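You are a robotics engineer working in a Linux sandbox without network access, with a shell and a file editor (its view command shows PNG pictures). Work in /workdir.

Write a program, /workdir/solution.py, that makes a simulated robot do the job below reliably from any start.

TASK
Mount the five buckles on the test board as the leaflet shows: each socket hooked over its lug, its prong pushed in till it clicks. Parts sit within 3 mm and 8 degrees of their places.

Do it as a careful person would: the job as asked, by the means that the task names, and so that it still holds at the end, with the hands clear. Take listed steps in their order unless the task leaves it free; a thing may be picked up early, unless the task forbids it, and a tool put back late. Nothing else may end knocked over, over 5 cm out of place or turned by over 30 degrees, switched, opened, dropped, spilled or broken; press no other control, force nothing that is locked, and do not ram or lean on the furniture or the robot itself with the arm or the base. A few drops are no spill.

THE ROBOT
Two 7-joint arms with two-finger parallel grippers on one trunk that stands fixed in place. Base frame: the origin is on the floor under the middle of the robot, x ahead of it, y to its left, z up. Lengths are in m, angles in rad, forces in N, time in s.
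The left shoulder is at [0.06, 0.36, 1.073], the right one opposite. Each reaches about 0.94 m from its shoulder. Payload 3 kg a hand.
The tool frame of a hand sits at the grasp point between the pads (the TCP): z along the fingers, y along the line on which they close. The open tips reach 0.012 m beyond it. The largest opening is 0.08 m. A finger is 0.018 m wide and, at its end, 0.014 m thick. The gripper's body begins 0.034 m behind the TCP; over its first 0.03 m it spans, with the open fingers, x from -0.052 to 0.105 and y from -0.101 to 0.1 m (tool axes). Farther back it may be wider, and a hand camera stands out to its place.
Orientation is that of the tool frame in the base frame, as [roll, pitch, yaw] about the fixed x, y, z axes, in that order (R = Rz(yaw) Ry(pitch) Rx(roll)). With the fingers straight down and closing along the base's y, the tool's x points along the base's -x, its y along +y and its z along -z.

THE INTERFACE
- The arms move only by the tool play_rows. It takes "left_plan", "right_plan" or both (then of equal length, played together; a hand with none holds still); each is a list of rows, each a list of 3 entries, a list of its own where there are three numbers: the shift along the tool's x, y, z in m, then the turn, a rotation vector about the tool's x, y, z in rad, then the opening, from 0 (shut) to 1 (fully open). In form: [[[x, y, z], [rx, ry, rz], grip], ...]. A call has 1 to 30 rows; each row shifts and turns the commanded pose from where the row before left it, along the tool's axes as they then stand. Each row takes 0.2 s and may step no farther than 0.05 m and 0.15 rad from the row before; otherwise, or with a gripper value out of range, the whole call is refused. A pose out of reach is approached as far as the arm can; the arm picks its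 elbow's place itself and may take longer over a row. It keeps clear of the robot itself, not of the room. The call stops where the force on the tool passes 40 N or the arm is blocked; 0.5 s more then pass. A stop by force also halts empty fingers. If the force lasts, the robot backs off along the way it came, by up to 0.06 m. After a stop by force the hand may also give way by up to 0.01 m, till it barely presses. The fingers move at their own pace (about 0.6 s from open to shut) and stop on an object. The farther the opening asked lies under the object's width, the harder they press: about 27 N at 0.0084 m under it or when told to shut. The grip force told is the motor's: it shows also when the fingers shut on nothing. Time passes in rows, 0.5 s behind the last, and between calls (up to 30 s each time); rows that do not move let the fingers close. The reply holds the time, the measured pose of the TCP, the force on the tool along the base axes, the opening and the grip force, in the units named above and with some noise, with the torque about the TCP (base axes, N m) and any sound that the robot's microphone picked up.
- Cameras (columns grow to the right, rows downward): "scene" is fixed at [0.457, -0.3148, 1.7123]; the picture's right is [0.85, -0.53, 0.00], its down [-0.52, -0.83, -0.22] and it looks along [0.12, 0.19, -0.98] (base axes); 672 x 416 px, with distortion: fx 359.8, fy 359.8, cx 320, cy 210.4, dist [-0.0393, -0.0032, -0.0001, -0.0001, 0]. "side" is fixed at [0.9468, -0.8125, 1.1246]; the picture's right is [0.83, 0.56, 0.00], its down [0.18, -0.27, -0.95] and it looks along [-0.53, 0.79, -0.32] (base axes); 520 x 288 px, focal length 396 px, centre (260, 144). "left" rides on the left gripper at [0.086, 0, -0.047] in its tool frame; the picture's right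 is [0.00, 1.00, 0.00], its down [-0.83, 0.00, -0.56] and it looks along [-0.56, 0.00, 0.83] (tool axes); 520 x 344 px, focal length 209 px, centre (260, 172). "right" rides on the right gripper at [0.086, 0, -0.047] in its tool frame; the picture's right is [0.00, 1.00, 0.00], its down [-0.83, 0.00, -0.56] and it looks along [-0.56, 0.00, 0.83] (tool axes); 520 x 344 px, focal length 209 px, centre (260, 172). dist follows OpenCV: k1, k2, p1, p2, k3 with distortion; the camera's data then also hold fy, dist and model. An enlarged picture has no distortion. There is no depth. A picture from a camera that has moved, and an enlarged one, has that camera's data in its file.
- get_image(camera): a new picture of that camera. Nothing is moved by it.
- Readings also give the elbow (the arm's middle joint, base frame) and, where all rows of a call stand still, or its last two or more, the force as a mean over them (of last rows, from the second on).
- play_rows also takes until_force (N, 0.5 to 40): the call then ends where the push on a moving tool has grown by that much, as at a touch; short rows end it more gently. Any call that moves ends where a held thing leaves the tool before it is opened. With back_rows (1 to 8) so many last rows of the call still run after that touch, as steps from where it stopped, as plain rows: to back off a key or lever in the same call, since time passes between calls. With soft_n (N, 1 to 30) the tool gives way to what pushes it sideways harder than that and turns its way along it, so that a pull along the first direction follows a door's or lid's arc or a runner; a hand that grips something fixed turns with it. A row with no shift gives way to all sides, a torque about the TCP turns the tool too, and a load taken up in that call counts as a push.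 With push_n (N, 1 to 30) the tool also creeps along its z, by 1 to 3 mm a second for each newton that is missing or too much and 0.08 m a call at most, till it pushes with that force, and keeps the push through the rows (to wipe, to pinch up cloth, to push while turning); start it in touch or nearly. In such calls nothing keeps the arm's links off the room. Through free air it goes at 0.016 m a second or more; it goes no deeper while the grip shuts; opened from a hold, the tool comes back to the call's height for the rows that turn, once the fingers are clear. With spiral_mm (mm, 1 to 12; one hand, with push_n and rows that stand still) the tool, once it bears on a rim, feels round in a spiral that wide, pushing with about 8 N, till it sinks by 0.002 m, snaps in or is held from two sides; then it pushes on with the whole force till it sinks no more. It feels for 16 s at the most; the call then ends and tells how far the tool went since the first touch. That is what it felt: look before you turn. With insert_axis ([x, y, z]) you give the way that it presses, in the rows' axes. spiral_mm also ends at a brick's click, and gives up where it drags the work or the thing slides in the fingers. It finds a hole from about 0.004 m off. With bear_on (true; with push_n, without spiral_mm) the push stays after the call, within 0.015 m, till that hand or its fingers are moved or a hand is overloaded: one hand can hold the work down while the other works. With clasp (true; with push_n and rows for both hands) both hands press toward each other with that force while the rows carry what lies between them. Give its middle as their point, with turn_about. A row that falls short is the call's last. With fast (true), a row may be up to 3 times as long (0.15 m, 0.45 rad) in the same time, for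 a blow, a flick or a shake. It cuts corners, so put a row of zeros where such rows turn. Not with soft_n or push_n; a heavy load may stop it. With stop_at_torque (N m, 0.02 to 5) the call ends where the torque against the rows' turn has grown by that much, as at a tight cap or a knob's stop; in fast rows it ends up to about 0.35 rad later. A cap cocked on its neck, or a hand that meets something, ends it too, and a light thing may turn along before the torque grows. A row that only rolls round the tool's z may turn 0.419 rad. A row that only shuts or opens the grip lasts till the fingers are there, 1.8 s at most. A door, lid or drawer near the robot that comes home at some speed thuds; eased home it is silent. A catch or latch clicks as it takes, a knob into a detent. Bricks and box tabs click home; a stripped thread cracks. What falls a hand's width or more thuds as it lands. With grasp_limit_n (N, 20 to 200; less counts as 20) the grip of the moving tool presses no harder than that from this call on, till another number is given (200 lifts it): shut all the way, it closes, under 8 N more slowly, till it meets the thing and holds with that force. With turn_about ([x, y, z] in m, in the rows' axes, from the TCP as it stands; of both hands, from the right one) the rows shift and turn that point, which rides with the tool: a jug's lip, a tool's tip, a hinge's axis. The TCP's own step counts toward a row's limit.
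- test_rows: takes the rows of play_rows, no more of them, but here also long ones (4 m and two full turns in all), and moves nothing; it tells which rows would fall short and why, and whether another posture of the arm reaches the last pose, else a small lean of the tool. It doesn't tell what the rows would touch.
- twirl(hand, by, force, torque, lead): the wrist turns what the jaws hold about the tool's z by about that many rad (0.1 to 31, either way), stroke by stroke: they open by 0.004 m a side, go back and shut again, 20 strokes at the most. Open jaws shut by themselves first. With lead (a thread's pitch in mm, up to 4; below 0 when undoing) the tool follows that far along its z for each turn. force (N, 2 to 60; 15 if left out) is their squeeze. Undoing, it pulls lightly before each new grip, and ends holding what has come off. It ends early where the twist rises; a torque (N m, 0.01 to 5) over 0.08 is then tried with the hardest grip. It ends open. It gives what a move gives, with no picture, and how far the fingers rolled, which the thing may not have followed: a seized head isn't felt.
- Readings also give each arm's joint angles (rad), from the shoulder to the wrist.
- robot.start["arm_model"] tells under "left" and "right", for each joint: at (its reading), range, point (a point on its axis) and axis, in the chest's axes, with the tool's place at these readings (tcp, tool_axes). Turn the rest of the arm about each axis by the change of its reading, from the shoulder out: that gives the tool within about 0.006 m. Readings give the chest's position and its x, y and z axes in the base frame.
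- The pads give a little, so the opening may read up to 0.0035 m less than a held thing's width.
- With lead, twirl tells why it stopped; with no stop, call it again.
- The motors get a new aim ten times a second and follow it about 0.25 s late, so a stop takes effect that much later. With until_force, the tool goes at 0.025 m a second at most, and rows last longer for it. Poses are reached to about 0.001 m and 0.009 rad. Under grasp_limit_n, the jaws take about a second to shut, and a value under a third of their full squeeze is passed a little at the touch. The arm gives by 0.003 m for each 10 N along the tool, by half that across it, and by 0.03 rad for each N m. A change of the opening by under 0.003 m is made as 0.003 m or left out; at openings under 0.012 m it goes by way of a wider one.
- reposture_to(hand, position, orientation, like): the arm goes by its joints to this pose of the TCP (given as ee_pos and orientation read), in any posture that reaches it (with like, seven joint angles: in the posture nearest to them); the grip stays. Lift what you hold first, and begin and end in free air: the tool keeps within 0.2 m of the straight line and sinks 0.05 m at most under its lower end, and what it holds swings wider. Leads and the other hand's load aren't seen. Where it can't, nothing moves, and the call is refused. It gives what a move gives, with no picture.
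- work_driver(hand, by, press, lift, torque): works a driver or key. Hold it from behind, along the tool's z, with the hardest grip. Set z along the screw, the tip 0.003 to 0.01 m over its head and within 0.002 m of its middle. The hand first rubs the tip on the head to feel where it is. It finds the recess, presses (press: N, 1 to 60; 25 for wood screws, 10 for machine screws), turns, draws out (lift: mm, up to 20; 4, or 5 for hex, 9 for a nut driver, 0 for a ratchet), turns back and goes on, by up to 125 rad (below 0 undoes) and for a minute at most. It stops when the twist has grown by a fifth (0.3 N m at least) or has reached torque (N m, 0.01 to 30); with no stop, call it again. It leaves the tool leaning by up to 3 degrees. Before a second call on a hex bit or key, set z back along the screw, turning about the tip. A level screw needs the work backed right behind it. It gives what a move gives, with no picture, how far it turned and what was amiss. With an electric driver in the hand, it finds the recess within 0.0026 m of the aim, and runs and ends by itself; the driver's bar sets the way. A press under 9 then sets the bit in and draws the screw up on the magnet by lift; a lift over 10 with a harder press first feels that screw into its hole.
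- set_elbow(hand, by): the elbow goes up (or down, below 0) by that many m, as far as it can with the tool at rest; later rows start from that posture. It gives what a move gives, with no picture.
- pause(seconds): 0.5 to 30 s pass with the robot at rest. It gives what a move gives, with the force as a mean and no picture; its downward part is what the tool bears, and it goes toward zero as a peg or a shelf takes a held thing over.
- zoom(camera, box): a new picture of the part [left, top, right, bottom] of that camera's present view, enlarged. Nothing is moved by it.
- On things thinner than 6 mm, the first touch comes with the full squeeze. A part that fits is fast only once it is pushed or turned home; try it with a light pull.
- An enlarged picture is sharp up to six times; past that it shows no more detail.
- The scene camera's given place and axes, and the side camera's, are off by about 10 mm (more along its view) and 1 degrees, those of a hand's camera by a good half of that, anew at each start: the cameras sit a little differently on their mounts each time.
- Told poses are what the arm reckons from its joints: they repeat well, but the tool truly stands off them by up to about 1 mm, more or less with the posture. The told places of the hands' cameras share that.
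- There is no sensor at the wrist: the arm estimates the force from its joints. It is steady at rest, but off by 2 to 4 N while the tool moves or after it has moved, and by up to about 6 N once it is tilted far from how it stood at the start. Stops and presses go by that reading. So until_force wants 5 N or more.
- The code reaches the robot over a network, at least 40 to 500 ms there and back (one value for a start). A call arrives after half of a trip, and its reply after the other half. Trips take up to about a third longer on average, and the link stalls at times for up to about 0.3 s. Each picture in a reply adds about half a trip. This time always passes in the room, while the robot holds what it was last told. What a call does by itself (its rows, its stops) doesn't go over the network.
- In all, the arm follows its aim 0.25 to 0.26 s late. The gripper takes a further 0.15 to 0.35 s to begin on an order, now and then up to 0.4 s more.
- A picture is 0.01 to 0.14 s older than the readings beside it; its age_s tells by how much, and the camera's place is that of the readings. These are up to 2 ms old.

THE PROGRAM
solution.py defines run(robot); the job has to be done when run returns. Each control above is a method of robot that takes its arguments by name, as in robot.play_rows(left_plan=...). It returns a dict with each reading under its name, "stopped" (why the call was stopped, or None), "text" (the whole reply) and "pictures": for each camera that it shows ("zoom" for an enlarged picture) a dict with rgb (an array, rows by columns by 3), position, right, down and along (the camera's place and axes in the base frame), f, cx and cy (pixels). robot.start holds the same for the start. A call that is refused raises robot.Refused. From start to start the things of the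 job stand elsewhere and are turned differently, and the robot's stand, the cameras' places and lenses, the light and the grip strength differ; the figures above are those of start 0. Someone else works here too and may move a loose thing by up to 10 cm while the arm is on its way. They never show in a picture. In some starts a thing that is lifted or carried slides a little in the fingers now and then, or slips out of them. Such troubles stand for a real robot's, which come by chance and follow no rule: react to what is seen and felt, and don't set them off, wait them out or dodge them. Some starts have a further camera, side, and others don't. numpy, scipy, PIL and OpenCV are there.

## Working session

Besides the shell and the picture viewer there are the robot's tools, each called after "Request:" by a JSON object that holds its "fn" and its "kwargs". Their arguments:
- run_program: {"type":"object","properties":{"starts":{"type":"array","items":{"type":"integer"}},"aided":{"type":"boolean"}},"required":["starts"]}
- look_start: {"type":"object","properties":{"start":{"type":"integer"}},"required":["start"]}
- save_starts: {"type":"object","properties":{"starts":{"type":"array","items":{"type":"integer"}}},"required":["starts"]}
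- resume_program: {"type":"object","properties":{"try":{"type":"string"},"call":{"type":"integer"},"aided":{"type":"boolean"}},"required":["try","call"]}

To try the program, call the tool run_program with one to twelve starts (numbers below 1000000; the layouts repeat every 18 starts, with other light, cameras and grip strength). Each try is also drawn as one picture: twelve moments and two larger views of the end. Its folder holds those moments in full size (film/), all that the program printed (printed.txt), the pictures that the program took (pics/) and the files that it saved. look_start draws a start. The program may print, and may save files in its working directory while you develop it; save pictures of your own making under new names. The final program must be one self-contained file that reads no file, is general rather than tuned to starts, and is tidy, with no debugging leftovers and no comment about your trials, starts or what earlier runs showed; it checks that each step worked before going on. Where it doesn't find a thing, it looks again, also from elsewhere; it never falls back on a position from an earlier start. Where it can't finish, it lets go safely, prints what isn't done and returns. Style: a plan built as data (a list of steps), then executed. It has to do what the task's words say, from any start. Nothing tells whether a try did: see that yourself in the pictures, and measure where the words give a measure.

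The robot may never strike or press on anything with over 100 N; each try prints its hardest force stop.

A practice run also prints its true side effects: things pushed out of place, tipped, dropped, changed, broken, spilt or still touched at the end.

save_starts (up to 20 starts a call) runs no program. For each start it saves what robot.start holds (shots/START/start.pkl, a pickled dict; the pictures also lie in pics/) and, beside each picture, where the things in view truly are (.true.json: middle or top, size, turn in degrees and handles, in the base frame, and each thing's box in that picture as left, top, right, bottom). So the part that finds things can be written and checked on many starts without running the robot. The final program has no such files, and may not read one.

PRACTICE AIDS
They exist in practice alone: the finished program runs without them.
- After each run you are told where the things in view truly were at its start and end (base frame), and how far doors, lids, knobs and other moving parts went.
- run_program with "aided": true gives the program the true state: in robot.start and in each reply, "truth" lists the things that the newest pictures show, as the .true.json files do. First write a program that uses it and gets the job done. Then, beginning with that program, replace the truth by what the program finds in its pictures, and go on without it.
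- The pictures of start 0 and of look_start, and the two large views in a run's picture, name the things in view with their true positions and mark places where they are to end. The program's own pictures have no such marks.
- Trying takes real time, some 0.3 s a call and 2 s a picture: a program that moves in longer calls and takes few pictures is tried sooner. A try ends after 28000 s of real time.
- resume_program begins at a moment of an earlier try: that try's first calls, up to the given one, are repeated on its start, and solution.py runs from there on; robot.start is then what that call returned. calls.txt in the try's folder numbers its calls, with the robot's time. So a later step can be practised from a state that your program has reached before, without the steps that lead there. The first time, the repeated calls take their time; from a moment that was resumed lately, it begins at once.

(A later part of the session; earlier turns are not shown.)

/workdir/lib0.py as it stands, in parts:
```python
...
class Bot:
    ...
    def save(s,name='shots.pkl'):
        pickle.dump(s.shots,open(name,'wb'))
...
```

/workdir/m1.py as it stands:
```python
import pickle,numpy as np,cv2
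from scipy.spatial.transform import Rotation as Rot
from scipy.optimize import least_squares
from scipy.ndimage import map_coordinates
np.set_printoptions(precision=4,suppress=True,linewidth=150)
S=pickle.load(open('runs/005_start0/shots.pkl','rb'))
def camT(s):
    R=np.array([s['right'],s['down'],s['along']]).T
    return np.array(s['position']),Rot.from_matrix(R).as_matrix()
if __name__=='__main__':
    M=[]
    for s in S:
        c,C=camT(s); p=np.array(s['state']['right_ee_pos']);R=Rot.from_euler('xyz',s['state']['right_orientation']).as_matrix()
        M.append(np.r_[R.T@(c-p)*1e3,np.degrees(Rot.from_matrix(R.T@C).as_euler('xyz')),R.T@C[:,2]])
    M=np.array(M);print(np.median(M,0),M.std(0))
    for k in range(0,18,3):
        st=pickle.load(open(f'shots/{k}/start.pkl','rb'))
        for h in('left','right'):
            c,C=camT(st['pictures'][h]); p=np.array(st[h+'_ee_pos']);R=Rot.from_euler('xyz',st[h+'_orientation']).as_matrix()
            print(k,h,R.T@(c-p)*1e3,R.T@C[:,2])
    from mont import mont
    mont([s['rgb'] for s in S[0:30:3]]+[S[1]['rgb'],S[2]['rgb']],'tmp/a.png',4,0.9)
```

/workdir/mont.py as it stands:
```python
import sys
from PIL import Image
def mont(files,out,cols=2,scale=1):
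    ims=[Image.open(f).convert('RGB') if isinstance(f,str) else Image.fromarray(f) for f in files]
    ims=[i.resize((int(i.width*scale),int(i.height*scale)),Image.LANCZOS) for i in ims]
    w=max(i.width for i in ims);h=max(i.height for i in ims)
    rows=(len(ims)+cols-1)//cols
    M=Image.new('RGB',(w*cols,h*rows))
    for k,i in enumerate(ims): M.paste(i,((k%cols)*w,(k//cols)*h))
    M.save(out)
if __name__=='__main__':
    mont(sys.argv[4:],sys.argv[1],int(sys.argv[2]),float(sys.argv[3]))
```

View /workdir/tmp/a.png

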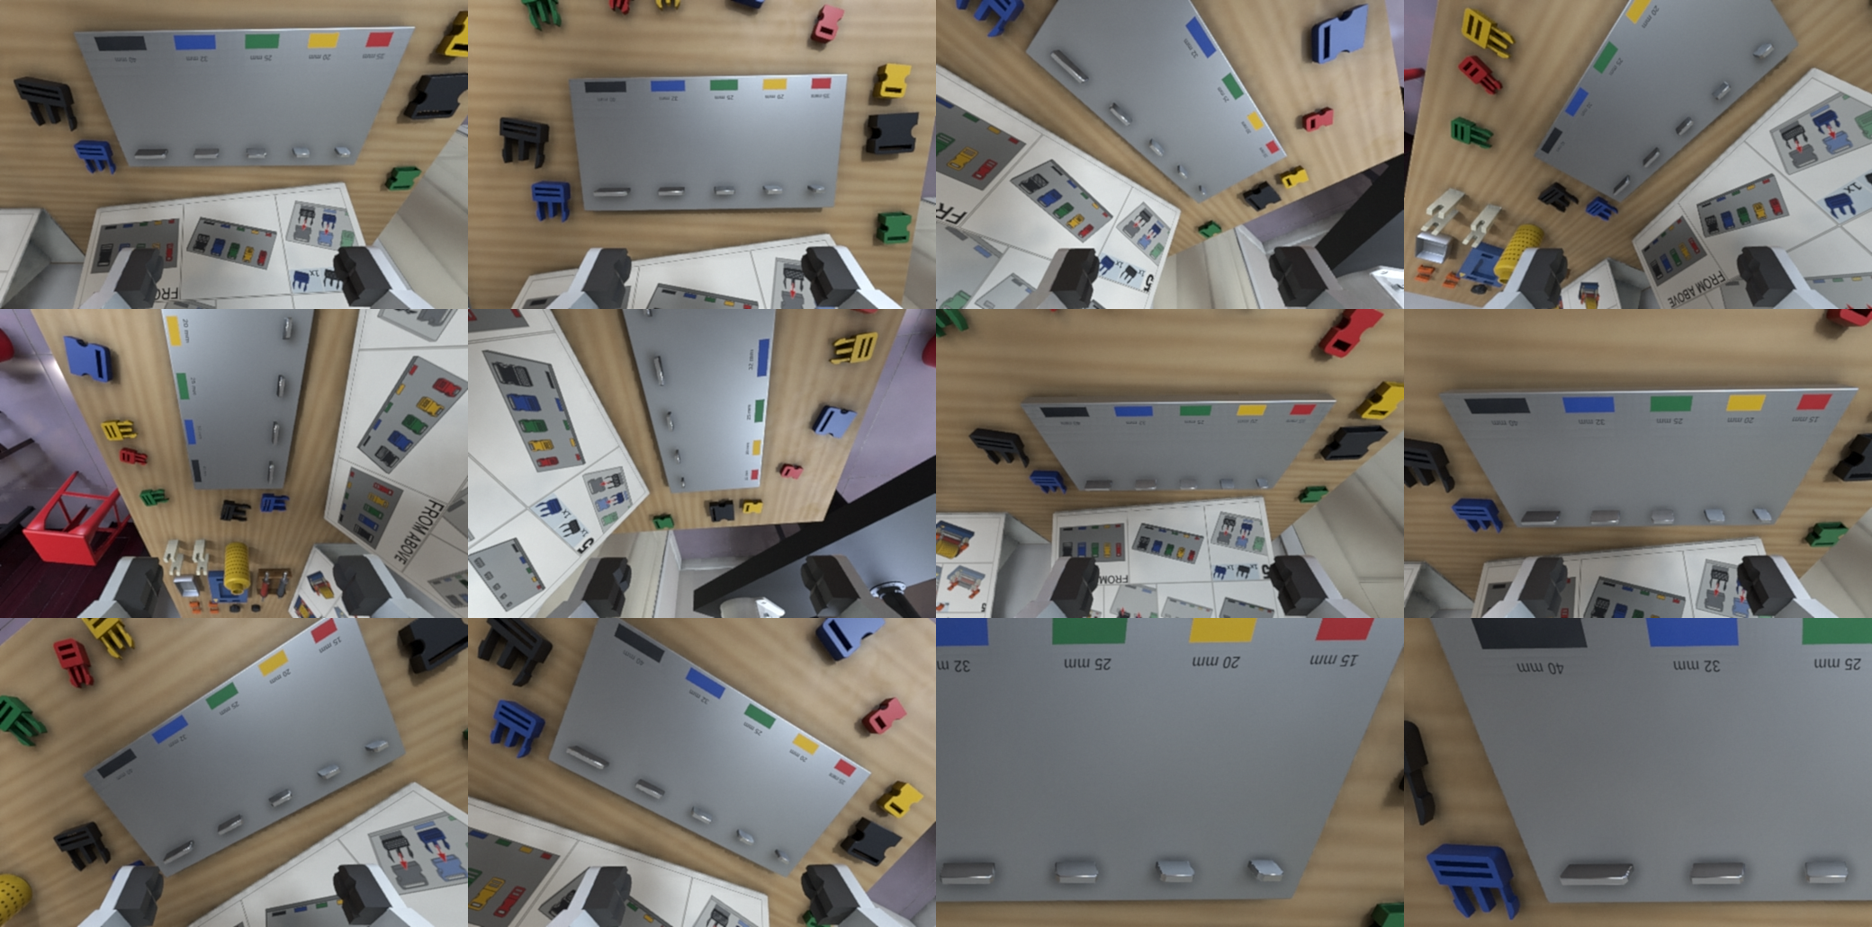

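```bash
cd /workdir; cat > m2.py <<'E'
from m1 import *
def proj(s,X,dT):
    c,C=camT(s); c=c+C@dT[:3]; C=C@Rot.from_rotvec(dT[3:6]).as_matrix()
    Y=(X-c)@C
    f=s['f']*(1+(dT[6] if len(dT)>6 else 0))
    return np.stack([s['cx']+f*Y[...,0]/Y[...,2],s['cy']+f*Y[...,1]/Y[...,2]],-1)-0.5
def frame(x,y,z,a):
    return lambda P: P@Rot.from_euler('z',a).as_matrix().T+[x,y,z]
def ortho(s,F,dT,ur,vr,res,z=0):
    u=np.arange(ur[0],ur[1],res);v=np.arange(vr[1],vr[0],-res)
    P=np.stack(list(np.meshgrid(u,v))+[np.full((len(v),len(u)),z)],-1)
    q=proj(s,F(P),dT).astype(np.float32)
    return cv2.remap(s['rgb'],q[...,0],q[...,1],cv2.INTER_CUBIC)
def edge(img,q,n,L,step=0.25):
    t=np.arange(-L,L+1e-6,step)
    P=q[:,None]+t[None,:,None]*n[:,None]
    tn=np.stack([-n[:,1],n[:,0]],1)[:,None]
    prof=sum(np.stack([map_coordinates(img[...,k],[(P+o*tn)[...,1],(P+o*tn)[...,0]],order=1,mode='nearest') for k in range(3)],-1) for o in(-1,0,1))/3
    from scipy.ndimage import gaussian_filter1d
    g=np.linalg.norm(gaussian_filter1d(prof,0.8/step,axis=1,order=1),axis=-1)/step
    k=np.argmax(g*np.exp(-.5*(t/L)**2),1); k=np.clip(k,1,len(t)-2); i=np.arange(len(q))
    a,b,c=g[i,k-1],g[i,k],g[i,k+1]
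    d=np.clip(.5*(a-c)/np.minimum(a-2*b+c,-1e-9),-1,1)
    return t[k]+d*step,b
if __name__=='__main__':
    from PIL import Image
    F=frame(.58,-.078,.732,-np.pi/4)
    im=ortho(S[3],F,np.zeros(6),(-.18,.18),(-.1,.1),.00025)
    for u in range(-160,161,20): cv2.line(im,((u+180)*4,0),((u+180)*4,800),(255,0,255) if u==0 else (255,255,255),1)
    for v in range(-80,81,20): cv2.line(im,(0,(100-v)*4),(1440,(100-v)*4),(255,255,255),1)
    Image.fromarray(im).save('tmp/a.png')
E
python3 m2.py
```

```text
(no output)
```

View /workdir/tmp/a.png

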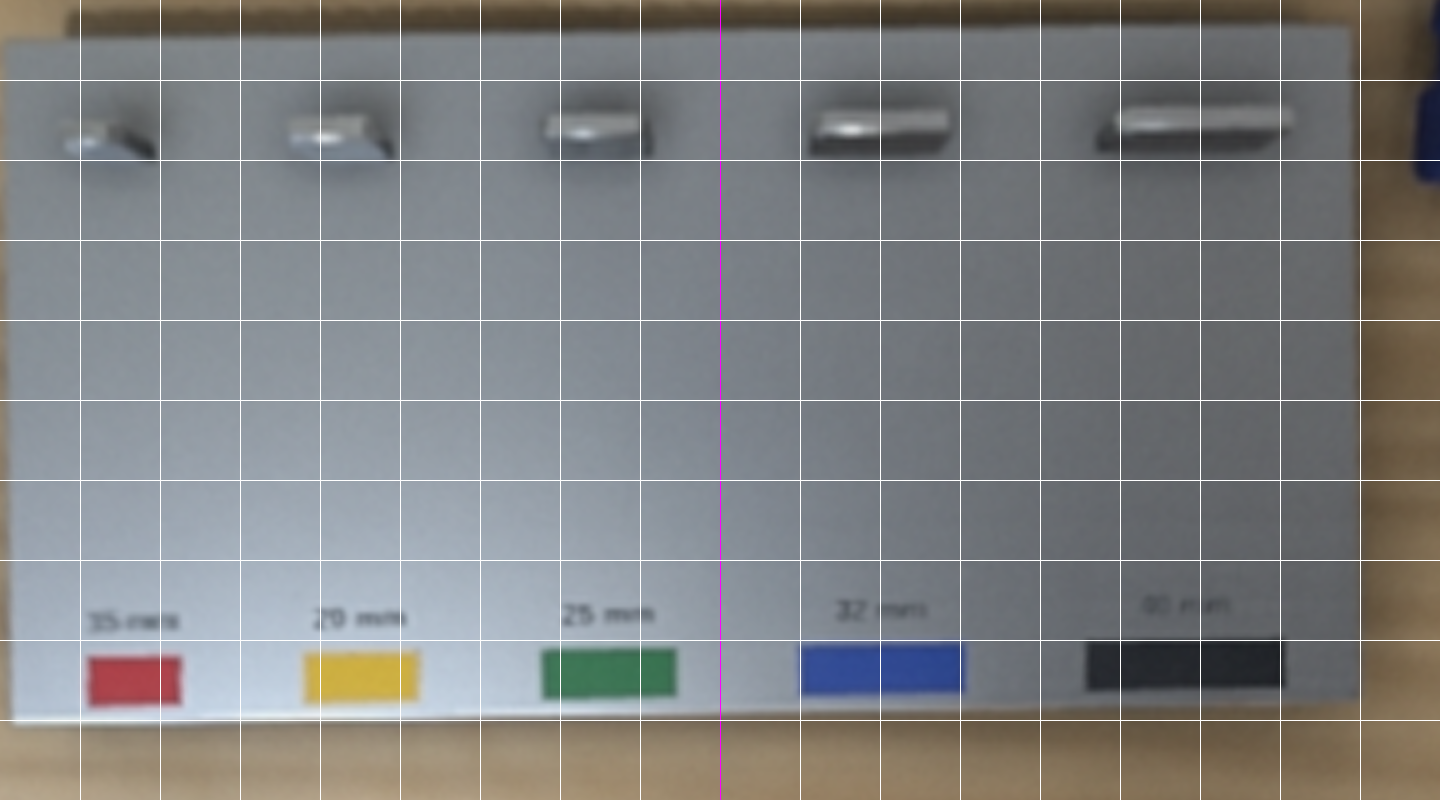

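```bash
cd /workdir; cat > m3.py <<'E'
from m2 import *
W=np.array([23,28,33,40,48])*1e-3
def blobs(s):
    im=s['rgb'].astype(float); r,g,b=im[...,0],im[...,1],im[...,2]
    return [(r>1.6*g)&(r>1.5*b),(g>1.9*b)&(r>g),(g>1.3*r)&(g>1.1*b),(b>1.45*g)&(b>1.5*r)]
cs=np.cumsum(np.r_[0,W[:-1]+.03])+W/2-.146
obs=[]
F0=frame(.58,-.078,.732,-np.pi/4)
for k,s in enumerate(S[:30]):
    for i,m in enumerate(blobs(s)):
        q=proj(s,F0(np.array([cs[i],-.07,0])),np.zeros(6))
        n,l,st,ce=cv2.connectedComponentsWithStats(m.astype(np.uint8))
        for j in range(1,n):
            x,y,w,h,a=st[j]
            if a>60 and x>0 and y>0 and x+w<520 and y+h<344 and np.linalg.norm(ce[j]-q)<0.09*s['f']: obs.append((k,i,ce[j]))
print(len(obs))
def res(x): return np.concatenate([(proj(S[k],frame(*x[6:10])(np.array([cs[i],-.07,0])),x[:6])-q)/S[k]['f']*209 for k,i,q in obs])
r=least_squares(res,np.r_[np.zeros(6),.58,-.078,.732,-np.pi/4],loss='soft_l1',f_scale=.5,x_scale=.01); print(r.x,np.median(abs(r.fun)))
x=r.x
# full edge fit: geometry free
g0=np.r_[np.c_[cs-W/2,cs+W/2].ravel(),-.076,-.064,-.164,.164,-.08,.085]
def model(g):
    P=[];D=[]
    def seg(a,b,n):
        a=np.array(a);b=np.array(b)
        for t in np.linspace(.2,.8,n): P.append(np.r_[a+t*(b-a),0]);D.append(np.r_[b-a,0])
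    for i in range(5):
        a,b=g[2*i:2*i+2]
        seg((a,g[10]),(b,g[10]),6);seg((a,g[11]),(b,g[11]),6);seg((a,g[10]),(a,g[11]),4);seg((b,g[10]),(b,g[11]),4)
    seg((g[12],g[14]),(g[12],g[15]),15);seg((g[13],g[14]),(g[13],g[15]),15);seg((g[12],g[15]),(g[13],g[15]),25);seg((g[12],g[14]),(g[13],g[14]),25)
    return np.array(P),np.array(D)
x=np.r_[x[:6],0,x[6:10],g0]
for L in(8,5,3,2,2):
    P,D=model(x[11:]);F=frame(*x[7:11]);O=[]
    for s in S[:30]:
        q=proj(s,F(P),x[:7]);d=proj(s,F(P+1e-3*D),x[:7])-q;d/=np.linalg.norm(d,axis=1)[:,None];n=np.c_[-d[:,1],d[:,0]]
        ok=(q[:,0]>6)&(q[:,0]<514)&(q[:,1]>6)&(q[:,1]<338)
        LL=L*s['f']/209/1.5
        t,g=edge(s['rgb'].astype(float),q,n,LL); ok&=g>4
        O.append((ok,n,q+t[:,None]*n))
    def res(x):
        P,D=model(x[11:]);X=frame(*x[7:11])(P)
        return np.concatenate([((proj(s,X,x[:7])-q)*n).sum(1)[ok]/s['f']*209 for s,(ok,n,q) in zip(S,O)]+[[1e5*(x[11]+x[20]),1e5*(x[21]+.076),1e4*x[6]*FIXF]])
    import sys; FIXF=float(sys.argv[1])
    r=least_squares(res,x,loss='cauchy',f_scale=.3,x_scale=.01);x=r.x
    print(x[:3]*1e3,np.degrees(x[3:6]),x[6],x[7:10],np.degrees(x[10]),np.median(abs(r.fun)));print(np.round(x[11:]*1e3,2))
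np.save('tmp/cal0.npy',x)
E
python3 m3.py 0 | tail -2; python3 m3.py 1
```

```text
[-5.5078 -8.721  10.9021] [-0.2307 -0.3633  0.6635] 0.002121094695416378 [ 0.5784 -0.077   0.7349] -44.89616715551807 0.07392969790376261
[-139.85 -118.08  -89.62  -62.69  -34.32   -2.42   25.86   64.76   93.03  139.85  -76.    -64.17 -157.58  157.55  -79.89   79.67]
64
[-0.0066 -0.0119  0.0028 -0.0235 -0.0035  0.0119  0.5767 -0.0784  0.7338 -0.7839] 0.3286944038133318
[-5.4985 -8.7184 11.3703] [-0.2237 -0.3712  0.6822] 2.898234745191175e-06 [ 0.5784 -0.077   0.7349] -44.90410174395149 0.13700203492441512
[-139.79 -118.04  -89.55  -62.66  -34.29   -2.44   25.87   64.72   93.03  139.79  -76.    -64.23 -157.53  157.58  -79.96   79.63]
[-5.4745 -8.7247 11.309 ] [-0.2322 -0.3772  0.6799] 3.872960060406571e-06 [ 0.5784 -0.077   0.735 ] -44.90719399467345 0.131099264031085
[-139.79 -118.04  -89.53  -62.68  -34.3    -2.45   25.86   64.71   93.03  139.79  -76.    -64.21 -157.54  157.59  -79.93   79.66]
[-5.4735 -8.7279 11.3141] [-0.2321 -0.3758  0.673 ] 3.947682630732238e-06 [ 0.5785 -0.077   0.735 ] -44.905399740288644 0.11730593154501912
[-139.79 -118.05  -89.55  -62.69  -34.3    -2.45   25.85   64.71   93.02  139.79  -76.    -64.21 -157.55  157.58  -79.94   79.65]
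[-5.488  -8.7334 11.2913] [-0.2317 -0.3705  0.6667] 2.959489005288308e-06 [ 0.5784 -0.077   0.7349] -44.899307016140945 0.07468176282437017
[-139.83 -118.06  -89.59  -62.68  -34.32   -2.43   25.86   64.74   93.03  139.83  -76.    -64.18 -157.59  157.6   -79.9    79.7 ]
[-5.5099 -8.7477 11.2862] [-0.2336 -0.364   0.6619] 3.1642771332577673e-06 [ 0.5784 -0.077   0.7349] -44.89406830908618 0.07474314541346708
[-139.85 -118.06  -89.61  -62.67  -34.32   -2.41   25.87   64.76   93.03  139.85  -76.    -64.17 -157.61  157.6   -79.89   79.72]
```

```bash
cd /workdir; cat > m4.py <<'E'
from m2 import *
from mont import mont
x=np.load('tmp/cal0.npy'); dT=x[:6]
tr={40:(.524,-.265,-64),44:(.485,-.233,-42),48:(.596,-.322,-35),52:(.775,-.172,-49),56:(.737,-.243,-57),60:(.389,-.078,-62),64:(.376,.024,-51),68:(.486,.178,-42),72:(.417,-.171,-62),76:(.413,.073,-42)}
H=[.011,.0116,.0122,.013,.014]
if __name__=='__main__':
  ims=[]
  for j,(k,t) in enumerate(tr.items()):
    im=ortho(S[k],frame(t[0]-.0015,t[1]+.001,.720,np.radians(t[2])),dT,(-.03,.03),(-.035,.035),.0001,H[j%5])
    im=(255*(im/255)**.7).astype(np.uint8)
    for u in range(-30,31,5): cv2.line(im,((u+30)*10,0),((u+30)*10,700),(255,0,255) if u==0 else (200,200,200),1)
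    for v in range(-35,36,5): cv2.line(im,(0,(35-v)*10),(600,(35-v)*10),(255,0,255) if v==0 else (200,200,200),1)
    ims.append(im)
  mont([ims[i] for i in(0,2,4,5,7,9)],'tmp/a.png',3,1)
E
python3 m4.py
```

```text
(no output)
```

View /workdir/tmp/a.png

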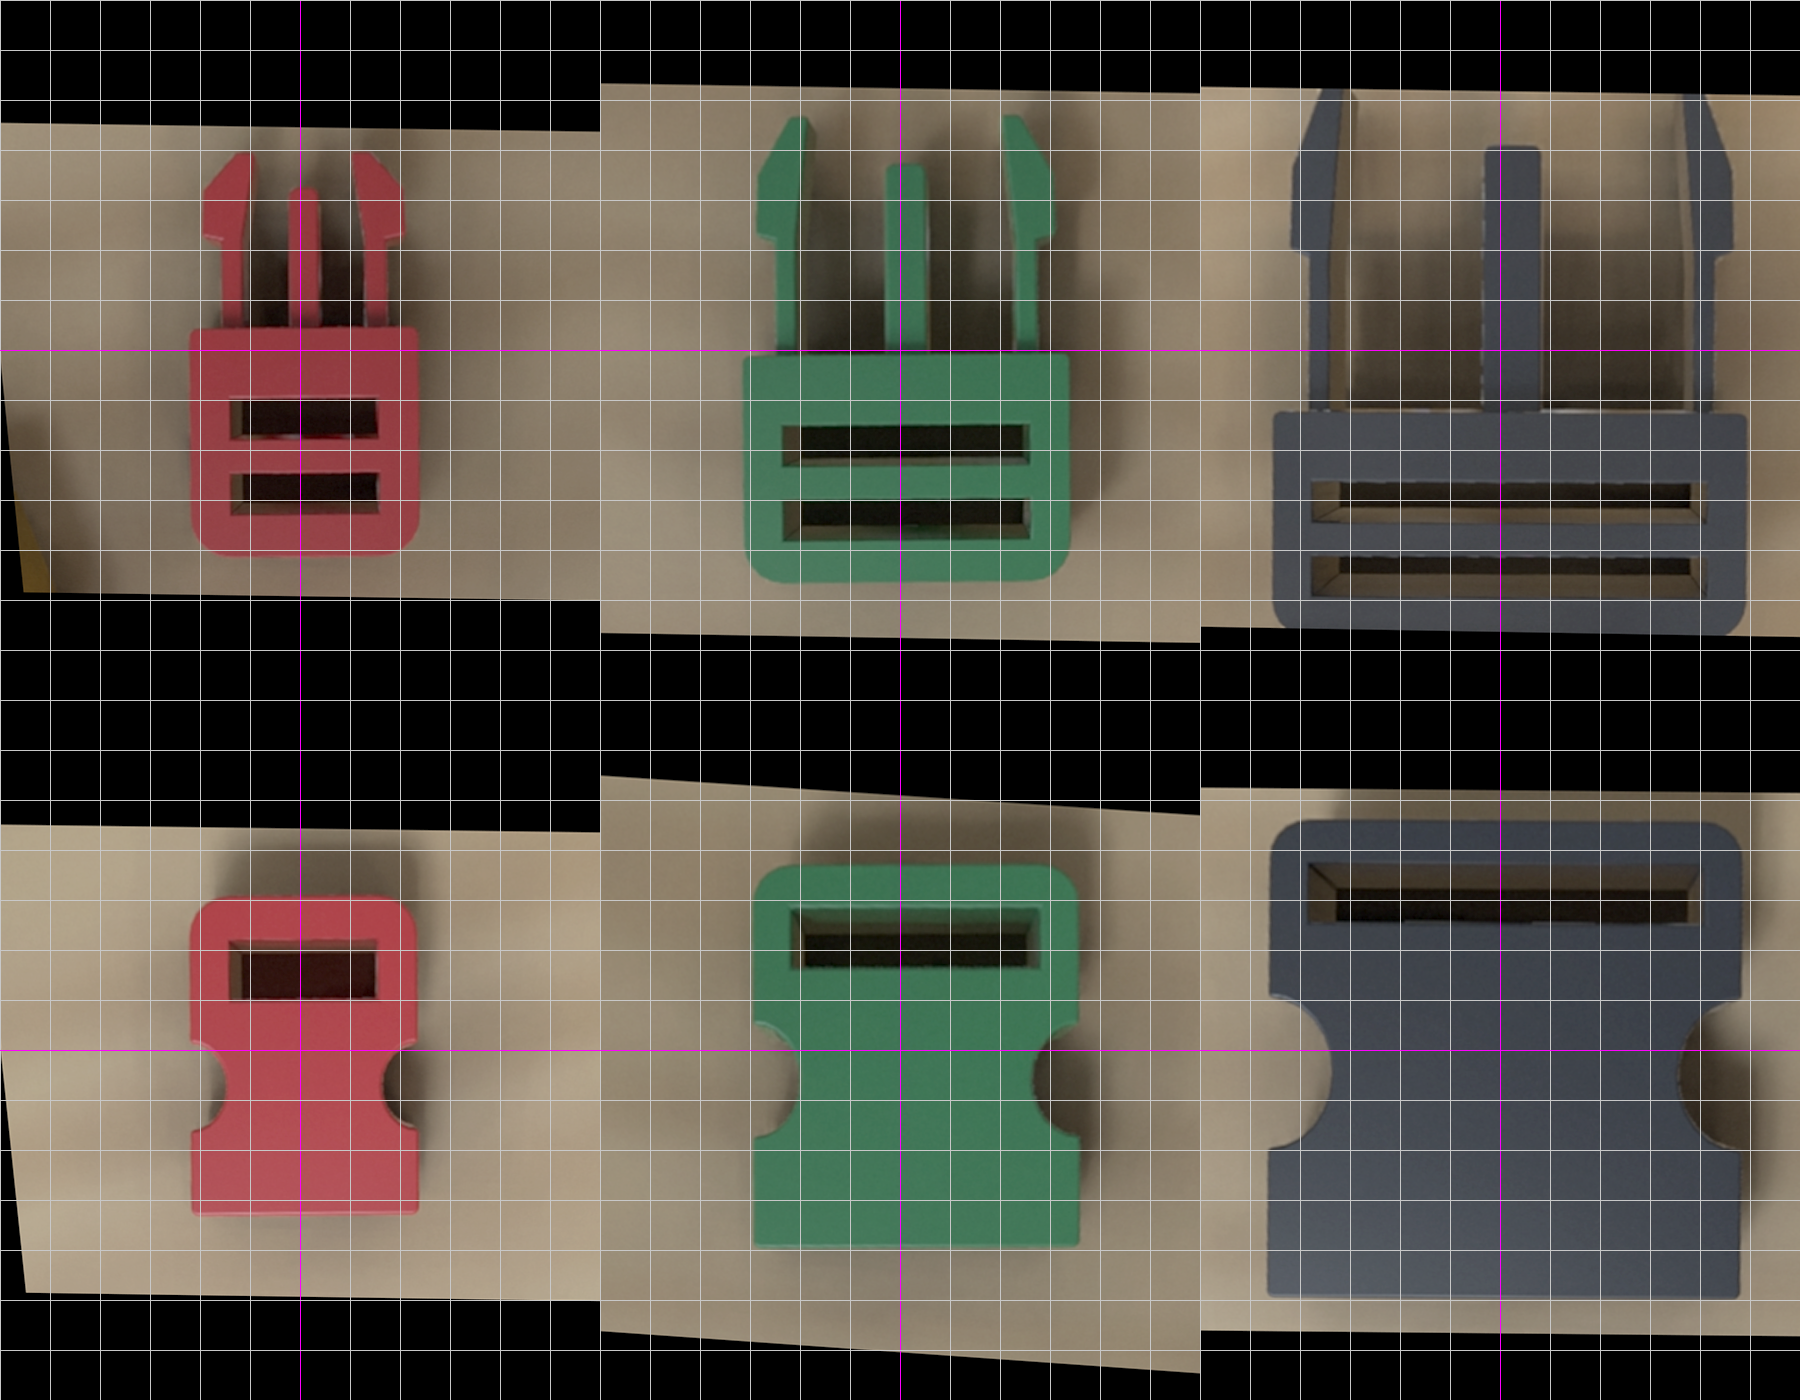

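```bash
cd /workdir; cat > m5.py <<'E'
from m4 import *
from scipy.ndimage import gaussian_filter1d
def arc(cx,cy,r,a0,a1,n=6):
    a=np.linspace(a0,a1,n); return list(np.c_[cx+r*np.cos(a),cy+r*np.sin(a)])
def mirror(h): h=np.array(h,float); return np.r_[h,h[::-1]*[-1,1]]
def ring(poly,z): return [(np.r_[a,z],np.r_[b,z]) for a,b in zip(poly,np.roll(poly,-1,0))]
def rect(w,a,b): return mirror([(w/2,a),(w/2,b)])
def socket(W,H,L,rc,n0,n1,nd,sw,s0,s1,mw,m0,m1):
    hc=(n1-n0)/2; r=(hc*hc+nd*nd)/(2*nd); a=np.arcsin(min(1,hc/r))
    half=[(W/2,0)]+arc(W/2-nd+r,(n0+n1)/2,r,np.pi+a,np.pi-a,9)+arc(W/2-rc,L-rc,rc,0,np.pi/2)
    out=mirror(half); slot=rect(sw,L-s1,L-s0)
    E=ring(out,H)+ring(out,0)+ring(slot,H)
    for sg in(-1,1):
        E+=[((sg*W/2,v,0),(sg*W/2,v,H)) for v in(0,n0,n1)]
        E+=[((sg*mw/2,0,m0),(sg*mw/2,0,m1))]
    E+=[((-mw/2,0,z),(mw/2,0,z)) for z in(m0,m1)]
    return E,[(out,0,H)]
def prong(W,H,B,rc,sw,s0,s1,s2,s3,a0,a1,ao,ai,b0,bo,b1,A,to,ti,tz,gw,gl,g0,g1):
    out=mirror(arc(W/2-rc,-B+rc,rc,-np.pi/2,0)+[(W/2,0)])
    E=ring(out,H)+ring(out,0)+ring(rect(sw,-s1,-s0),H)+ring(rect(sw,-s3,-s2),H)
    So=[(out,0,H)]
    for sg in(-1,1):
        E+=[((sg*W/2,0,0),(sg*W/2,0,H))]
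        arm=np.array([(W/2-ao,0),(W/2-ao,b0),(W/2-bo,b0),(W/2-bo,b1),(W/2-to,A),(W/2-ti,A),(W/2-ai,b0),(W/2-ai,0)])*[sg,1]
        tp=np.array([0,0,0,0,tz,tz,0,0])
        for Z in(a0+tp,a1-tp):
            Q=np.c_[arm,Z]; E+=list(zip(Q[:-1],Q[1:]))
        E+=[(np.r_[arm[k],a0+tz],np.r_[arm[k],a1-tz]) for k in(4,)]
        So.append((arm,a0+tz*.3,a1-tz*.3))
    g=rect(gw,0,gl); E+=ring(g,g0)[:3]+ring(g,g1)[:3]; So.append((g,g0,g1))
    return E,So
def sample(E,counts=None,step=1.0):
    if counts is None: counts=[max(1,int(np.linalg.norm(np.subtract(b,a))/step)) for a,b in E]
    A=np.array([e[0] for e in E],float);B=np.array([e[1] for e in E],float)
    idx=np.repeat(np.arange(len(E)),counts); t=np.concatenate([(np.arange(n)+.5)/n for n in counts])
    return A[idx]+t[:,None]*(B-A)[idx],(B-A)[idx]/np.linalg.norm(B-A,axis=1)[idx,None],counts
def visible(P,So,cam):
    d=cam-P; d/=np.linalg.norm(d,axis=1)[:,None]
    X=P[:,None]+np.arange(.6,45,.4)[None,:,None]*d[:,None]
    hit=np.zeros(X.shape[:2],bool)
    for poly,z0,z1 in So:
        m=np.zeros((1200,800),np.uint8); cv2.fillPoly(m,[np.round((poly*10+[400,500])).astype(np.int32)],1); m=cv2.erode(m,np.ones((3,3)))
        i=np.clip(np.round(X[...,1]*10+500).astype(int),0,1199);j=np.clip(np.round(X[...,0]*10+400).astype(int),0,799)
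        hit|=(m[i,j]>0)&(X[...,2]>z0+.05)&(X[...,2]<z1-.05)
    return ~hit.any(1)
def fitshape(fn,g0,views,pose0,free,out,fixz=False):
    nv=len(views); x=np.r_[pose0,np.zeros(3*nv),np.array(g0,float)]; x0=x.copy(); k0=4+3*nv
    cnt=sample(fn(*g0)[0])[2]
    def world(x,j,P): return frame(*(x[:3]+x[4+3*j:7+3*j])*1e-3,np.radians(x[3]))(P*1e-3)
    for it,L in enumerate((12,8,6,5,4,3,3,2.5,2.5)):
        E,So=fn(*x[k0:]);P,D,_=sample(E,cnt);O=[]
        for j,s in enumerate(views):
            c,C=camT(s);c=c+C@dT[:3]
            cam=(c*1e3-x[:3])@Rot.from_euler('z',np.radians(x[3])).as_matrix()
            q=proj(s,world(x,j,P),dT);d=proj(s,world(x,j,P+.1*D),dT)-q;d/=np.linalg.norm(d,axis=1)[:,None];n=np.c_[-d[:,1],d[:,0]]
            ok=(q[:,0]>4)&(q[:,0]<516)&(q[:,1]>4)&(q[:,1]<340)&visible(P,So,cam)
            t,g=edge(s['rgb'].astype(float),q,n,L); ok&=g>1.5
            O.append((ok,n,q+t[:,None]*n,np.sqrt(np.minimum(g,8)/8)))
        sg=np.where(free,1.,1e-3) if it>2 else np.full(len(g0),1e-3)
        def res(x):
            P=sample(fn(*x[k0:])[0],cnt)[0]
            return np.concatenate([(w*((proj(s,world(x,j,P),dT)-q)*n).sum(1))[ok] for j,(s,(ok,n,q,w)) in enumerate(zip(views,O))])
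        for _ in range(3):
            r0=res(x);J=np.array([(res(x+1e-3*e)-r0)/1e-3 for e in np.eye(len(x))]).T
            w=1/(1+(r0/(L/4))**2)
            pr=np.r_[np.full(4,1e-4),np.full(3*nv,1/.3**2*3),1/sg**2]
            x=x-np.linalg.solve(J.T@(J*w[:,None])+np.diag(pr),J.T@(w*r0)+pr*(x-x0))
    for j,s in enumerate(views):
        im=cv2.resize((255*(s['rgb']/255)**.7).astype(np.uint8),None,fx=2,fy=2,interpolation=cv2.INTER_CUBIC)
        for q in proj(s,world(x,j,P),dT)[O[j][0]]: cv2.circle(im,tuple(np.round((q+.5)*2-.5).astype(int)),1,(0,255,255),-1)
        out.append(im)
    print('pose',np.round(x[:4],1),'dv',np.round(abs(x[4:k0]).max(),2),'res',np.round(np.median(abs(r0)),2));print('   ',np.round(x[k0:],2).tolist())
    return x[k0:]
if __name__=='__main__':
    out=[];np.set_printoptions(linewidth=200)
    ws=[15,20,25,32,40]
    print('W,H,L,rc,n0,n1,nd,sw,s0,s1,mw,m0,m1')
    for i,w in enumerate(ws):
        k=60+4*i;t=tr[k];e=w-15;L=32.2+.64*e;h=11+.12*e;a=np.radians(t[2])
        g=[w+8,h,L,4,8.4+.265*e,17.4+.52*e,3.5+.11*e,w,4.5,10.5,w+3,2,h-2]
        fitshape(socket,g,S[k:k+4],[t[0]*1e3-1+L/2*np.sin(a),t[1]*1e3+.5-L/2*np.cos(a),720,t[2]],np.ones(len(g),bool),out)
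    mont([out[i] for i in(1,2,3,16,17,18)],'tmp/a.png',3,.62);out=[]
    print('W,H,B,rc,sw,s0,s1,s2,s3,a0,a1,ao,ai,b0,bo,b1,A,to,ti,tz,gw,gl,g0,g1')
    for i,w in enumerate(ws):
        k=40+4*i;t=tr[k];e=w-15;A=18.2+.65*e;h=11+.12*e;a=np.radians(t[2]);o=(A-23)/2
        g=[w+8,h,23,4,w,7,11,14.5,18.5,2.3,h-2.3,3,5,9+.28*e,1.1,13.8+.45*e,A,4.7,6.2,1.2,3+.11*e,14.3+.52*e,2.3,h-2.3]
        fitshape(prong,g,S[k:k+4],[t[0]*1e3-1+o*np.sin(a),t[1]*1e3+.5-o*np.cos(a),720,t[2]],np.ones(len(g),bool),out)
    mont([out[i] for i in(1,2,3,16,17,18)],'tmp/b.png',3,.62)
E
time python3 m5.py
```

```text
W,H,L,rc,n0,n1,nd,sw,s0,s1,mw,m0,m1
pose [373.5 -85.1 719.5 -61.5] dv 0.25 res 0.32
    [22.84, 10.72, 31.94, 3.82, 8.41, 17.27, 3.73, 14.79, 4.34, 10.33, 18.52, 1.93, 8.86]
pose [360.6  12.7 719.3 -50.9] dv 0.27 res 0.17
    [28.05, 11.43, 35.65, 4.01, 9.97, 20.13, 4.35, 19.93, 4.62, 10.52, 23.98, 2.16, 9.49]
pose [472.4 163.3 719.3 -41.8] dv 0.22 res 0.25
    [32.92, 11.64, 38.69, 3.88, 11.22, 22.89, 4.89, 25.14, 4.39, 10.37, 27.94, 2.04, 9.96]
pose [ 397.1 -181.5  719.5  -61.5] dv 0.24 res 0.24
    [39.85, 12.37, 43.18, 3.87, 12.93, 26.35, 5.64, 31.98, 4.37, 10.39, 36.26, 2.05, 10.66]
pose [394.9  54.9 719.4 -42.3] dv 0.24 res 0.3
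    [47.87, 13.07, 48.51, 3.98, 15.02, 30.64, 6.54, 39.99, 4.44, 10.37, 44.08, 2.05, 11.33]
W,H,B,rc,sw,s0,s1,s2,s3,a0,a1,ao,ai,b0,bo,b1,A,to,ti,tz,gw,gl,g0,g1
pose [ 524.8 -263.2  719.3  -63.4] dv 0.25 res 0.26
    [23.02, 10.86, 23.02, 4.06, 14.9, 7.09, 11.2, 14.6, 18.74, 2.37, 8.48, 2.99, 5.26, 9.39, 1.15, 14.22, 18.32, 4.74, 6.59, 0.05, 3.13, 14.43, 3.05, 8.54]
pose [ 484.8 -232.3  719.4  -41.8] dv 0.19 res 0.21
    [28.1, 11.35, 23.09, 4.05, 19.97, 7.08, 11.22, 14.59, 18.74, 2.29, 8.97, 2.99, 5.24, 10.76, 1.14, 16.41, 21.46, 4.75, 6.59, -0.01, 3.65, 17.06, 2.93, 9.0]
pose [ 594.7 -321.5  719.1  -34.5] dv 0.33 res 0.23
    [32.98, 11.91, 23.03, 4.02, 24.97, 7.1, 11.24, 14.62, 18.75, 2.52, 9.51, 2.95, 5.23, 12.15, 1.14, 18.56, 24.78, 4.66, 6.57, 0.05, 4.43, 19.6, 1.6, 9.61]
pose [ 771.6 -173.4  719.1  -49. ] dv 0.31 res 0.18
    [40.05, 12.56, 23.15, 4.09, 31.93, 7.14, 11.2, 14.65, 18.73, 2.37, 10.16, 3.01, 5.21, 14.07, 1.17, 21.48, 29.31, 4.72, 6.59, 0.02, 5.11, 23.3, 2.31, 10.24]
pose [ 730.9 -245.7  719.2  -57.2] dv 0.43 res 0.22
    [48.01, 13.31, 23.06, 4.07, 40.09, 7.11, 11.14, 14.63, 18.74, 2.38, 10.86, 3.04, 5.22, 16.32, 1.15, 24.94, 34.49, 4.65, 6.59, 0.04, 5.93, 27.58, 2.43, 10.89]
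real	0m19.511s
user	0m32.379s
sys	0m0.339s
```

View /workdir/tmp/b.png

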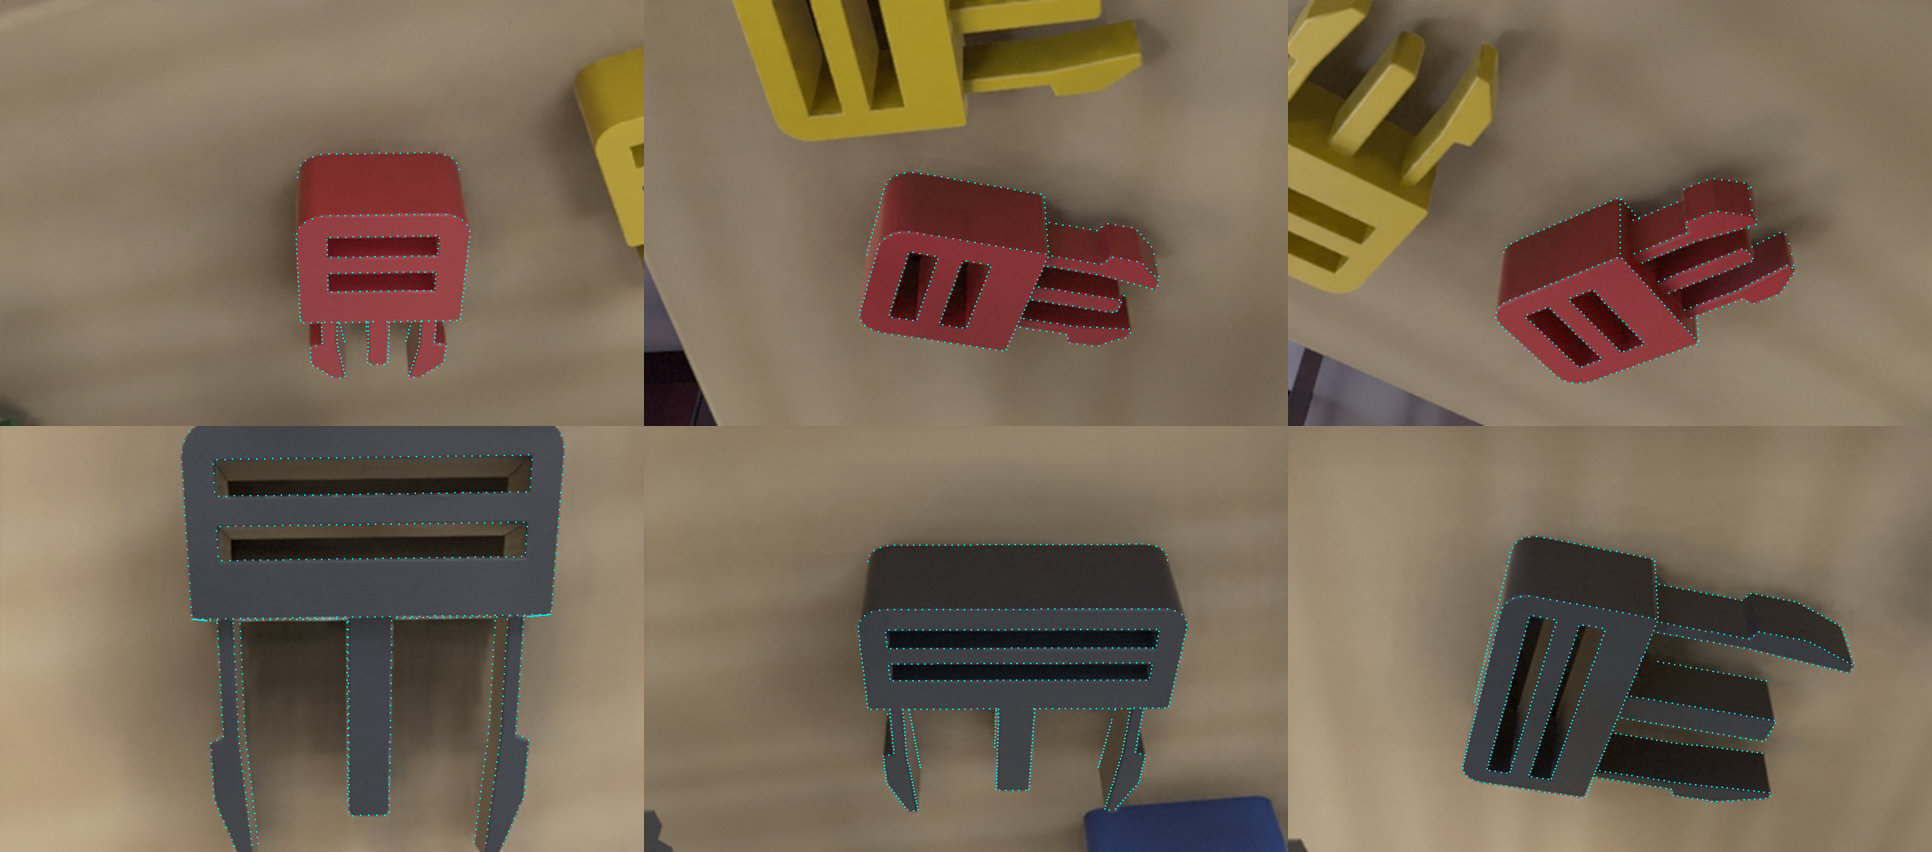

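```bash
cd /workdir; cat > m6.py <<'E'
from m5 import *
def lug(W,T,H,c):
    prof=[(-W/2,0),(-W/2,H-c),(-W/2+c,H),(W/2-c,H),(W/2,H-c),(W/2,0)]
    E=[]
    for v in(-T/2,T/2): 
        Q=np.array([(u,v,z) for u,z in prof]); E+=list(zip(Q,np.roll(Q,-1,0)))
    E+=[((u,-T/2,z),(u,T/2,z)) for u,z in prof]
    return E,[(rect(W,-T/2,T/2),0,H-c),(rect(W-2*c,-T/2,T/2),0,H)]
out=[]
F=frame(*x[7:11]); Rb=Rot.from_euler('z',x[10]).as_matrix()
import m5
for i,(w,u) in enumerate(zip([15,20,25,32,40],[-128.95,-76.14,-18.37,45.3,116.44])):
    p=F(np.array([u,60,0])*1e-3)*1e3
    fitshape(lug,[w-2,4,16,2],S[30+2*i:32+2*i],[*p,np.degrees(x[10])],np.ones(4,bool),out)
mont([out[i] for i in(0,1,4,5,8,9)],'tmp/a.png',3,.62)
print(x[7:11])
E
sed -i "s/print('pose',np.round(x\[:4\],1),/print('pose',np.round(x[:4],1),'inboard',np.round((x[:3]-X0[7:10]*1e3)@Rot.from_euler('z',X0[10]).as_matrix(),2),/; s/^def arc/X0=x.copy()\ndef arc/" m5.py; python3 m6.py
```

```text
pose [527.8  54.2 736.1 -38.6] inboard [-128.46   57.22    1.12] dv 0.03 res 0.31
    [13.91, 4.08, 15.07, 2.97]
pose [565.8  17.9 733.3 -43.6] inboard [-75.91  58.25  -1.62] dv 0.03 res 0.46
    [19.32, 3.87, 17.05, 3.1]
pose [607.7 -22.4 734.2 -46.1] inboard [-17.78  59.31  -0.7 ] dv 0.01 res 0.18
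    [23.0, 4.04, 15.46, 2.84]
pose [653.2 -66.7 733.7 -45.4] inboard [45.74 60.04 -1.26] dv 0.01 res 0.22
    [30.23, 4.51, 15.66, 1.47]
pose [ 702.8 -117.7  736.2  -45. ] inboard [116.83  58.97   1.27] dv 0.22 res 0.18
    [38.03, 3.13, 13.71, -0.09]
[ 0.5784 -0.077   0.7349 -0.7835]
```

View /workdir/tmp/a.png

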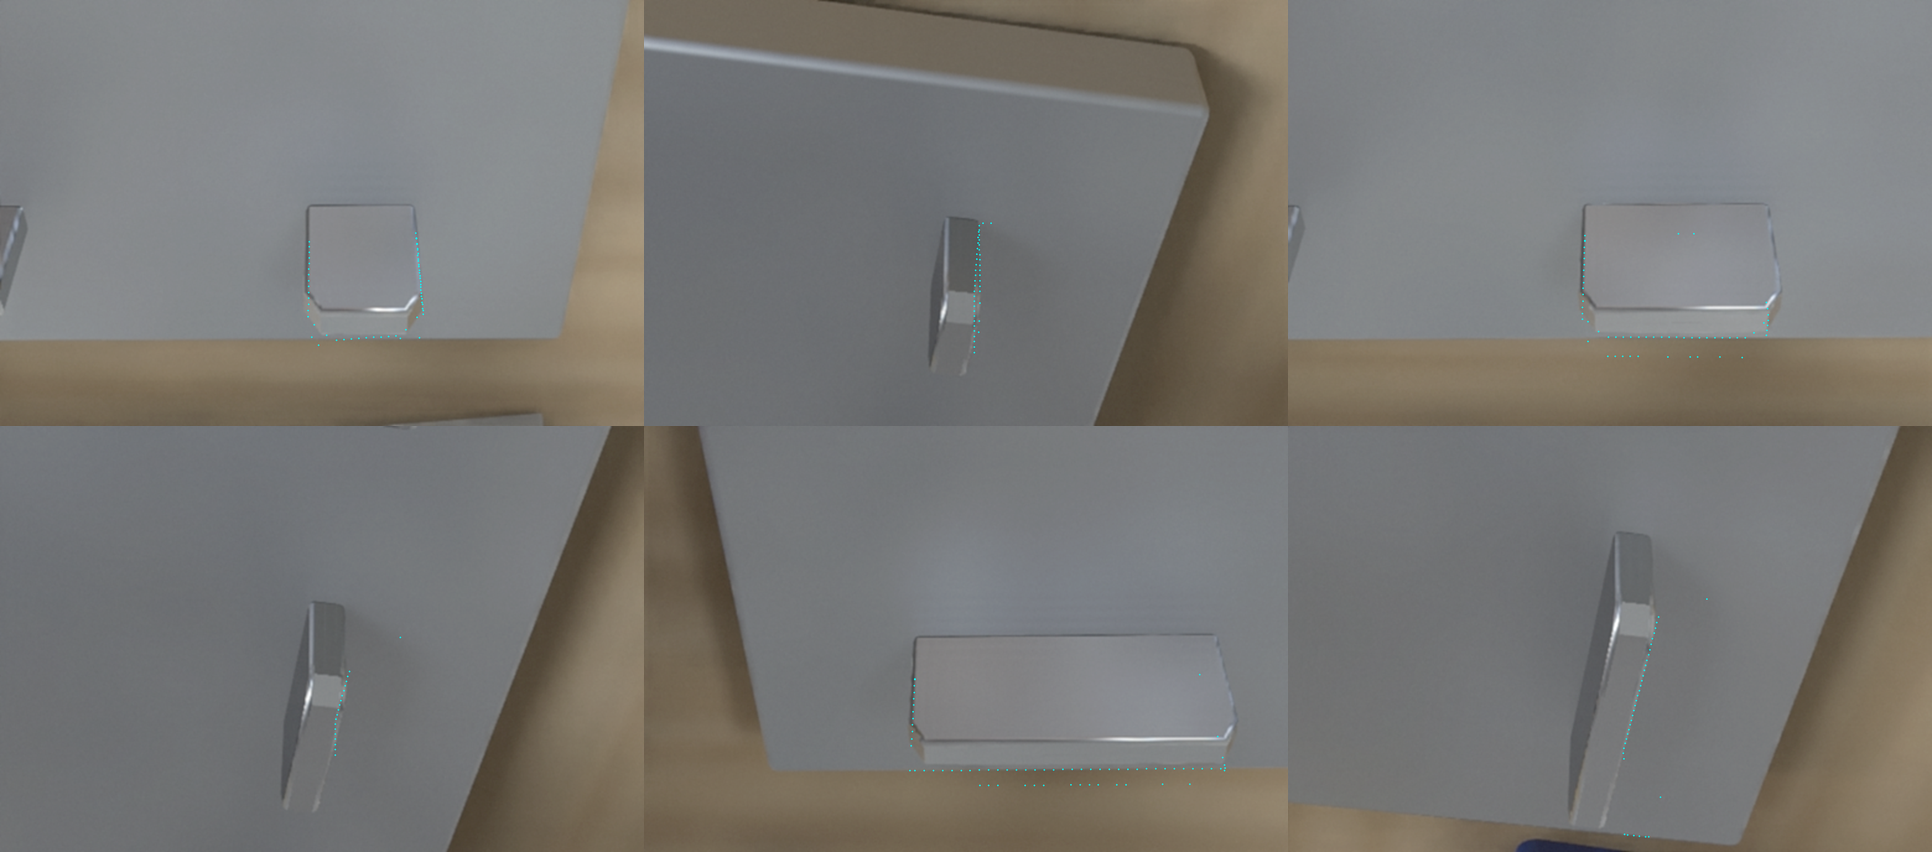

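```bash
cd /workdir; sed -i 's/\[u,60,0\]/[u+.4,54,0]/' m6.py; python3 m6.py
```

```text
pose [524.7  50.7 735.2 -43.4] inboard [-128.18   52.59    0.3 ] dv 0.02 res 0.48
    [13.38, 3.99, 15.64, 1.93]
pose [561.5  13.3 735.8 -45. ] inboard [-75.65  52.03   0.89] dv 0.13 res 0.29
    [18.27, 4.58, 15.48, 1.76]
pose [602.1 -27.1 735.8 -45. ] inboard [-18.37  52.04   0.84] dv 0.1 res 0.36
    [23.29, 4.63, 15.54, 1.78]
pose [647.2 -72.  735.9 -45. ] inboard [45.25 52.09  0.97] dv 0.12 res 0.34
    [30.15, 4.63, 15.25, 1.63]
pose [ 697.3 -122.1  736.   -45. ] inboard [116.06  51.97   1.08] dv 0.11 res 0.3
    [38.17, 4.58, 15.17, 1.59]
[ 0.5784 -0.077   0.7349 -0.7835]
```

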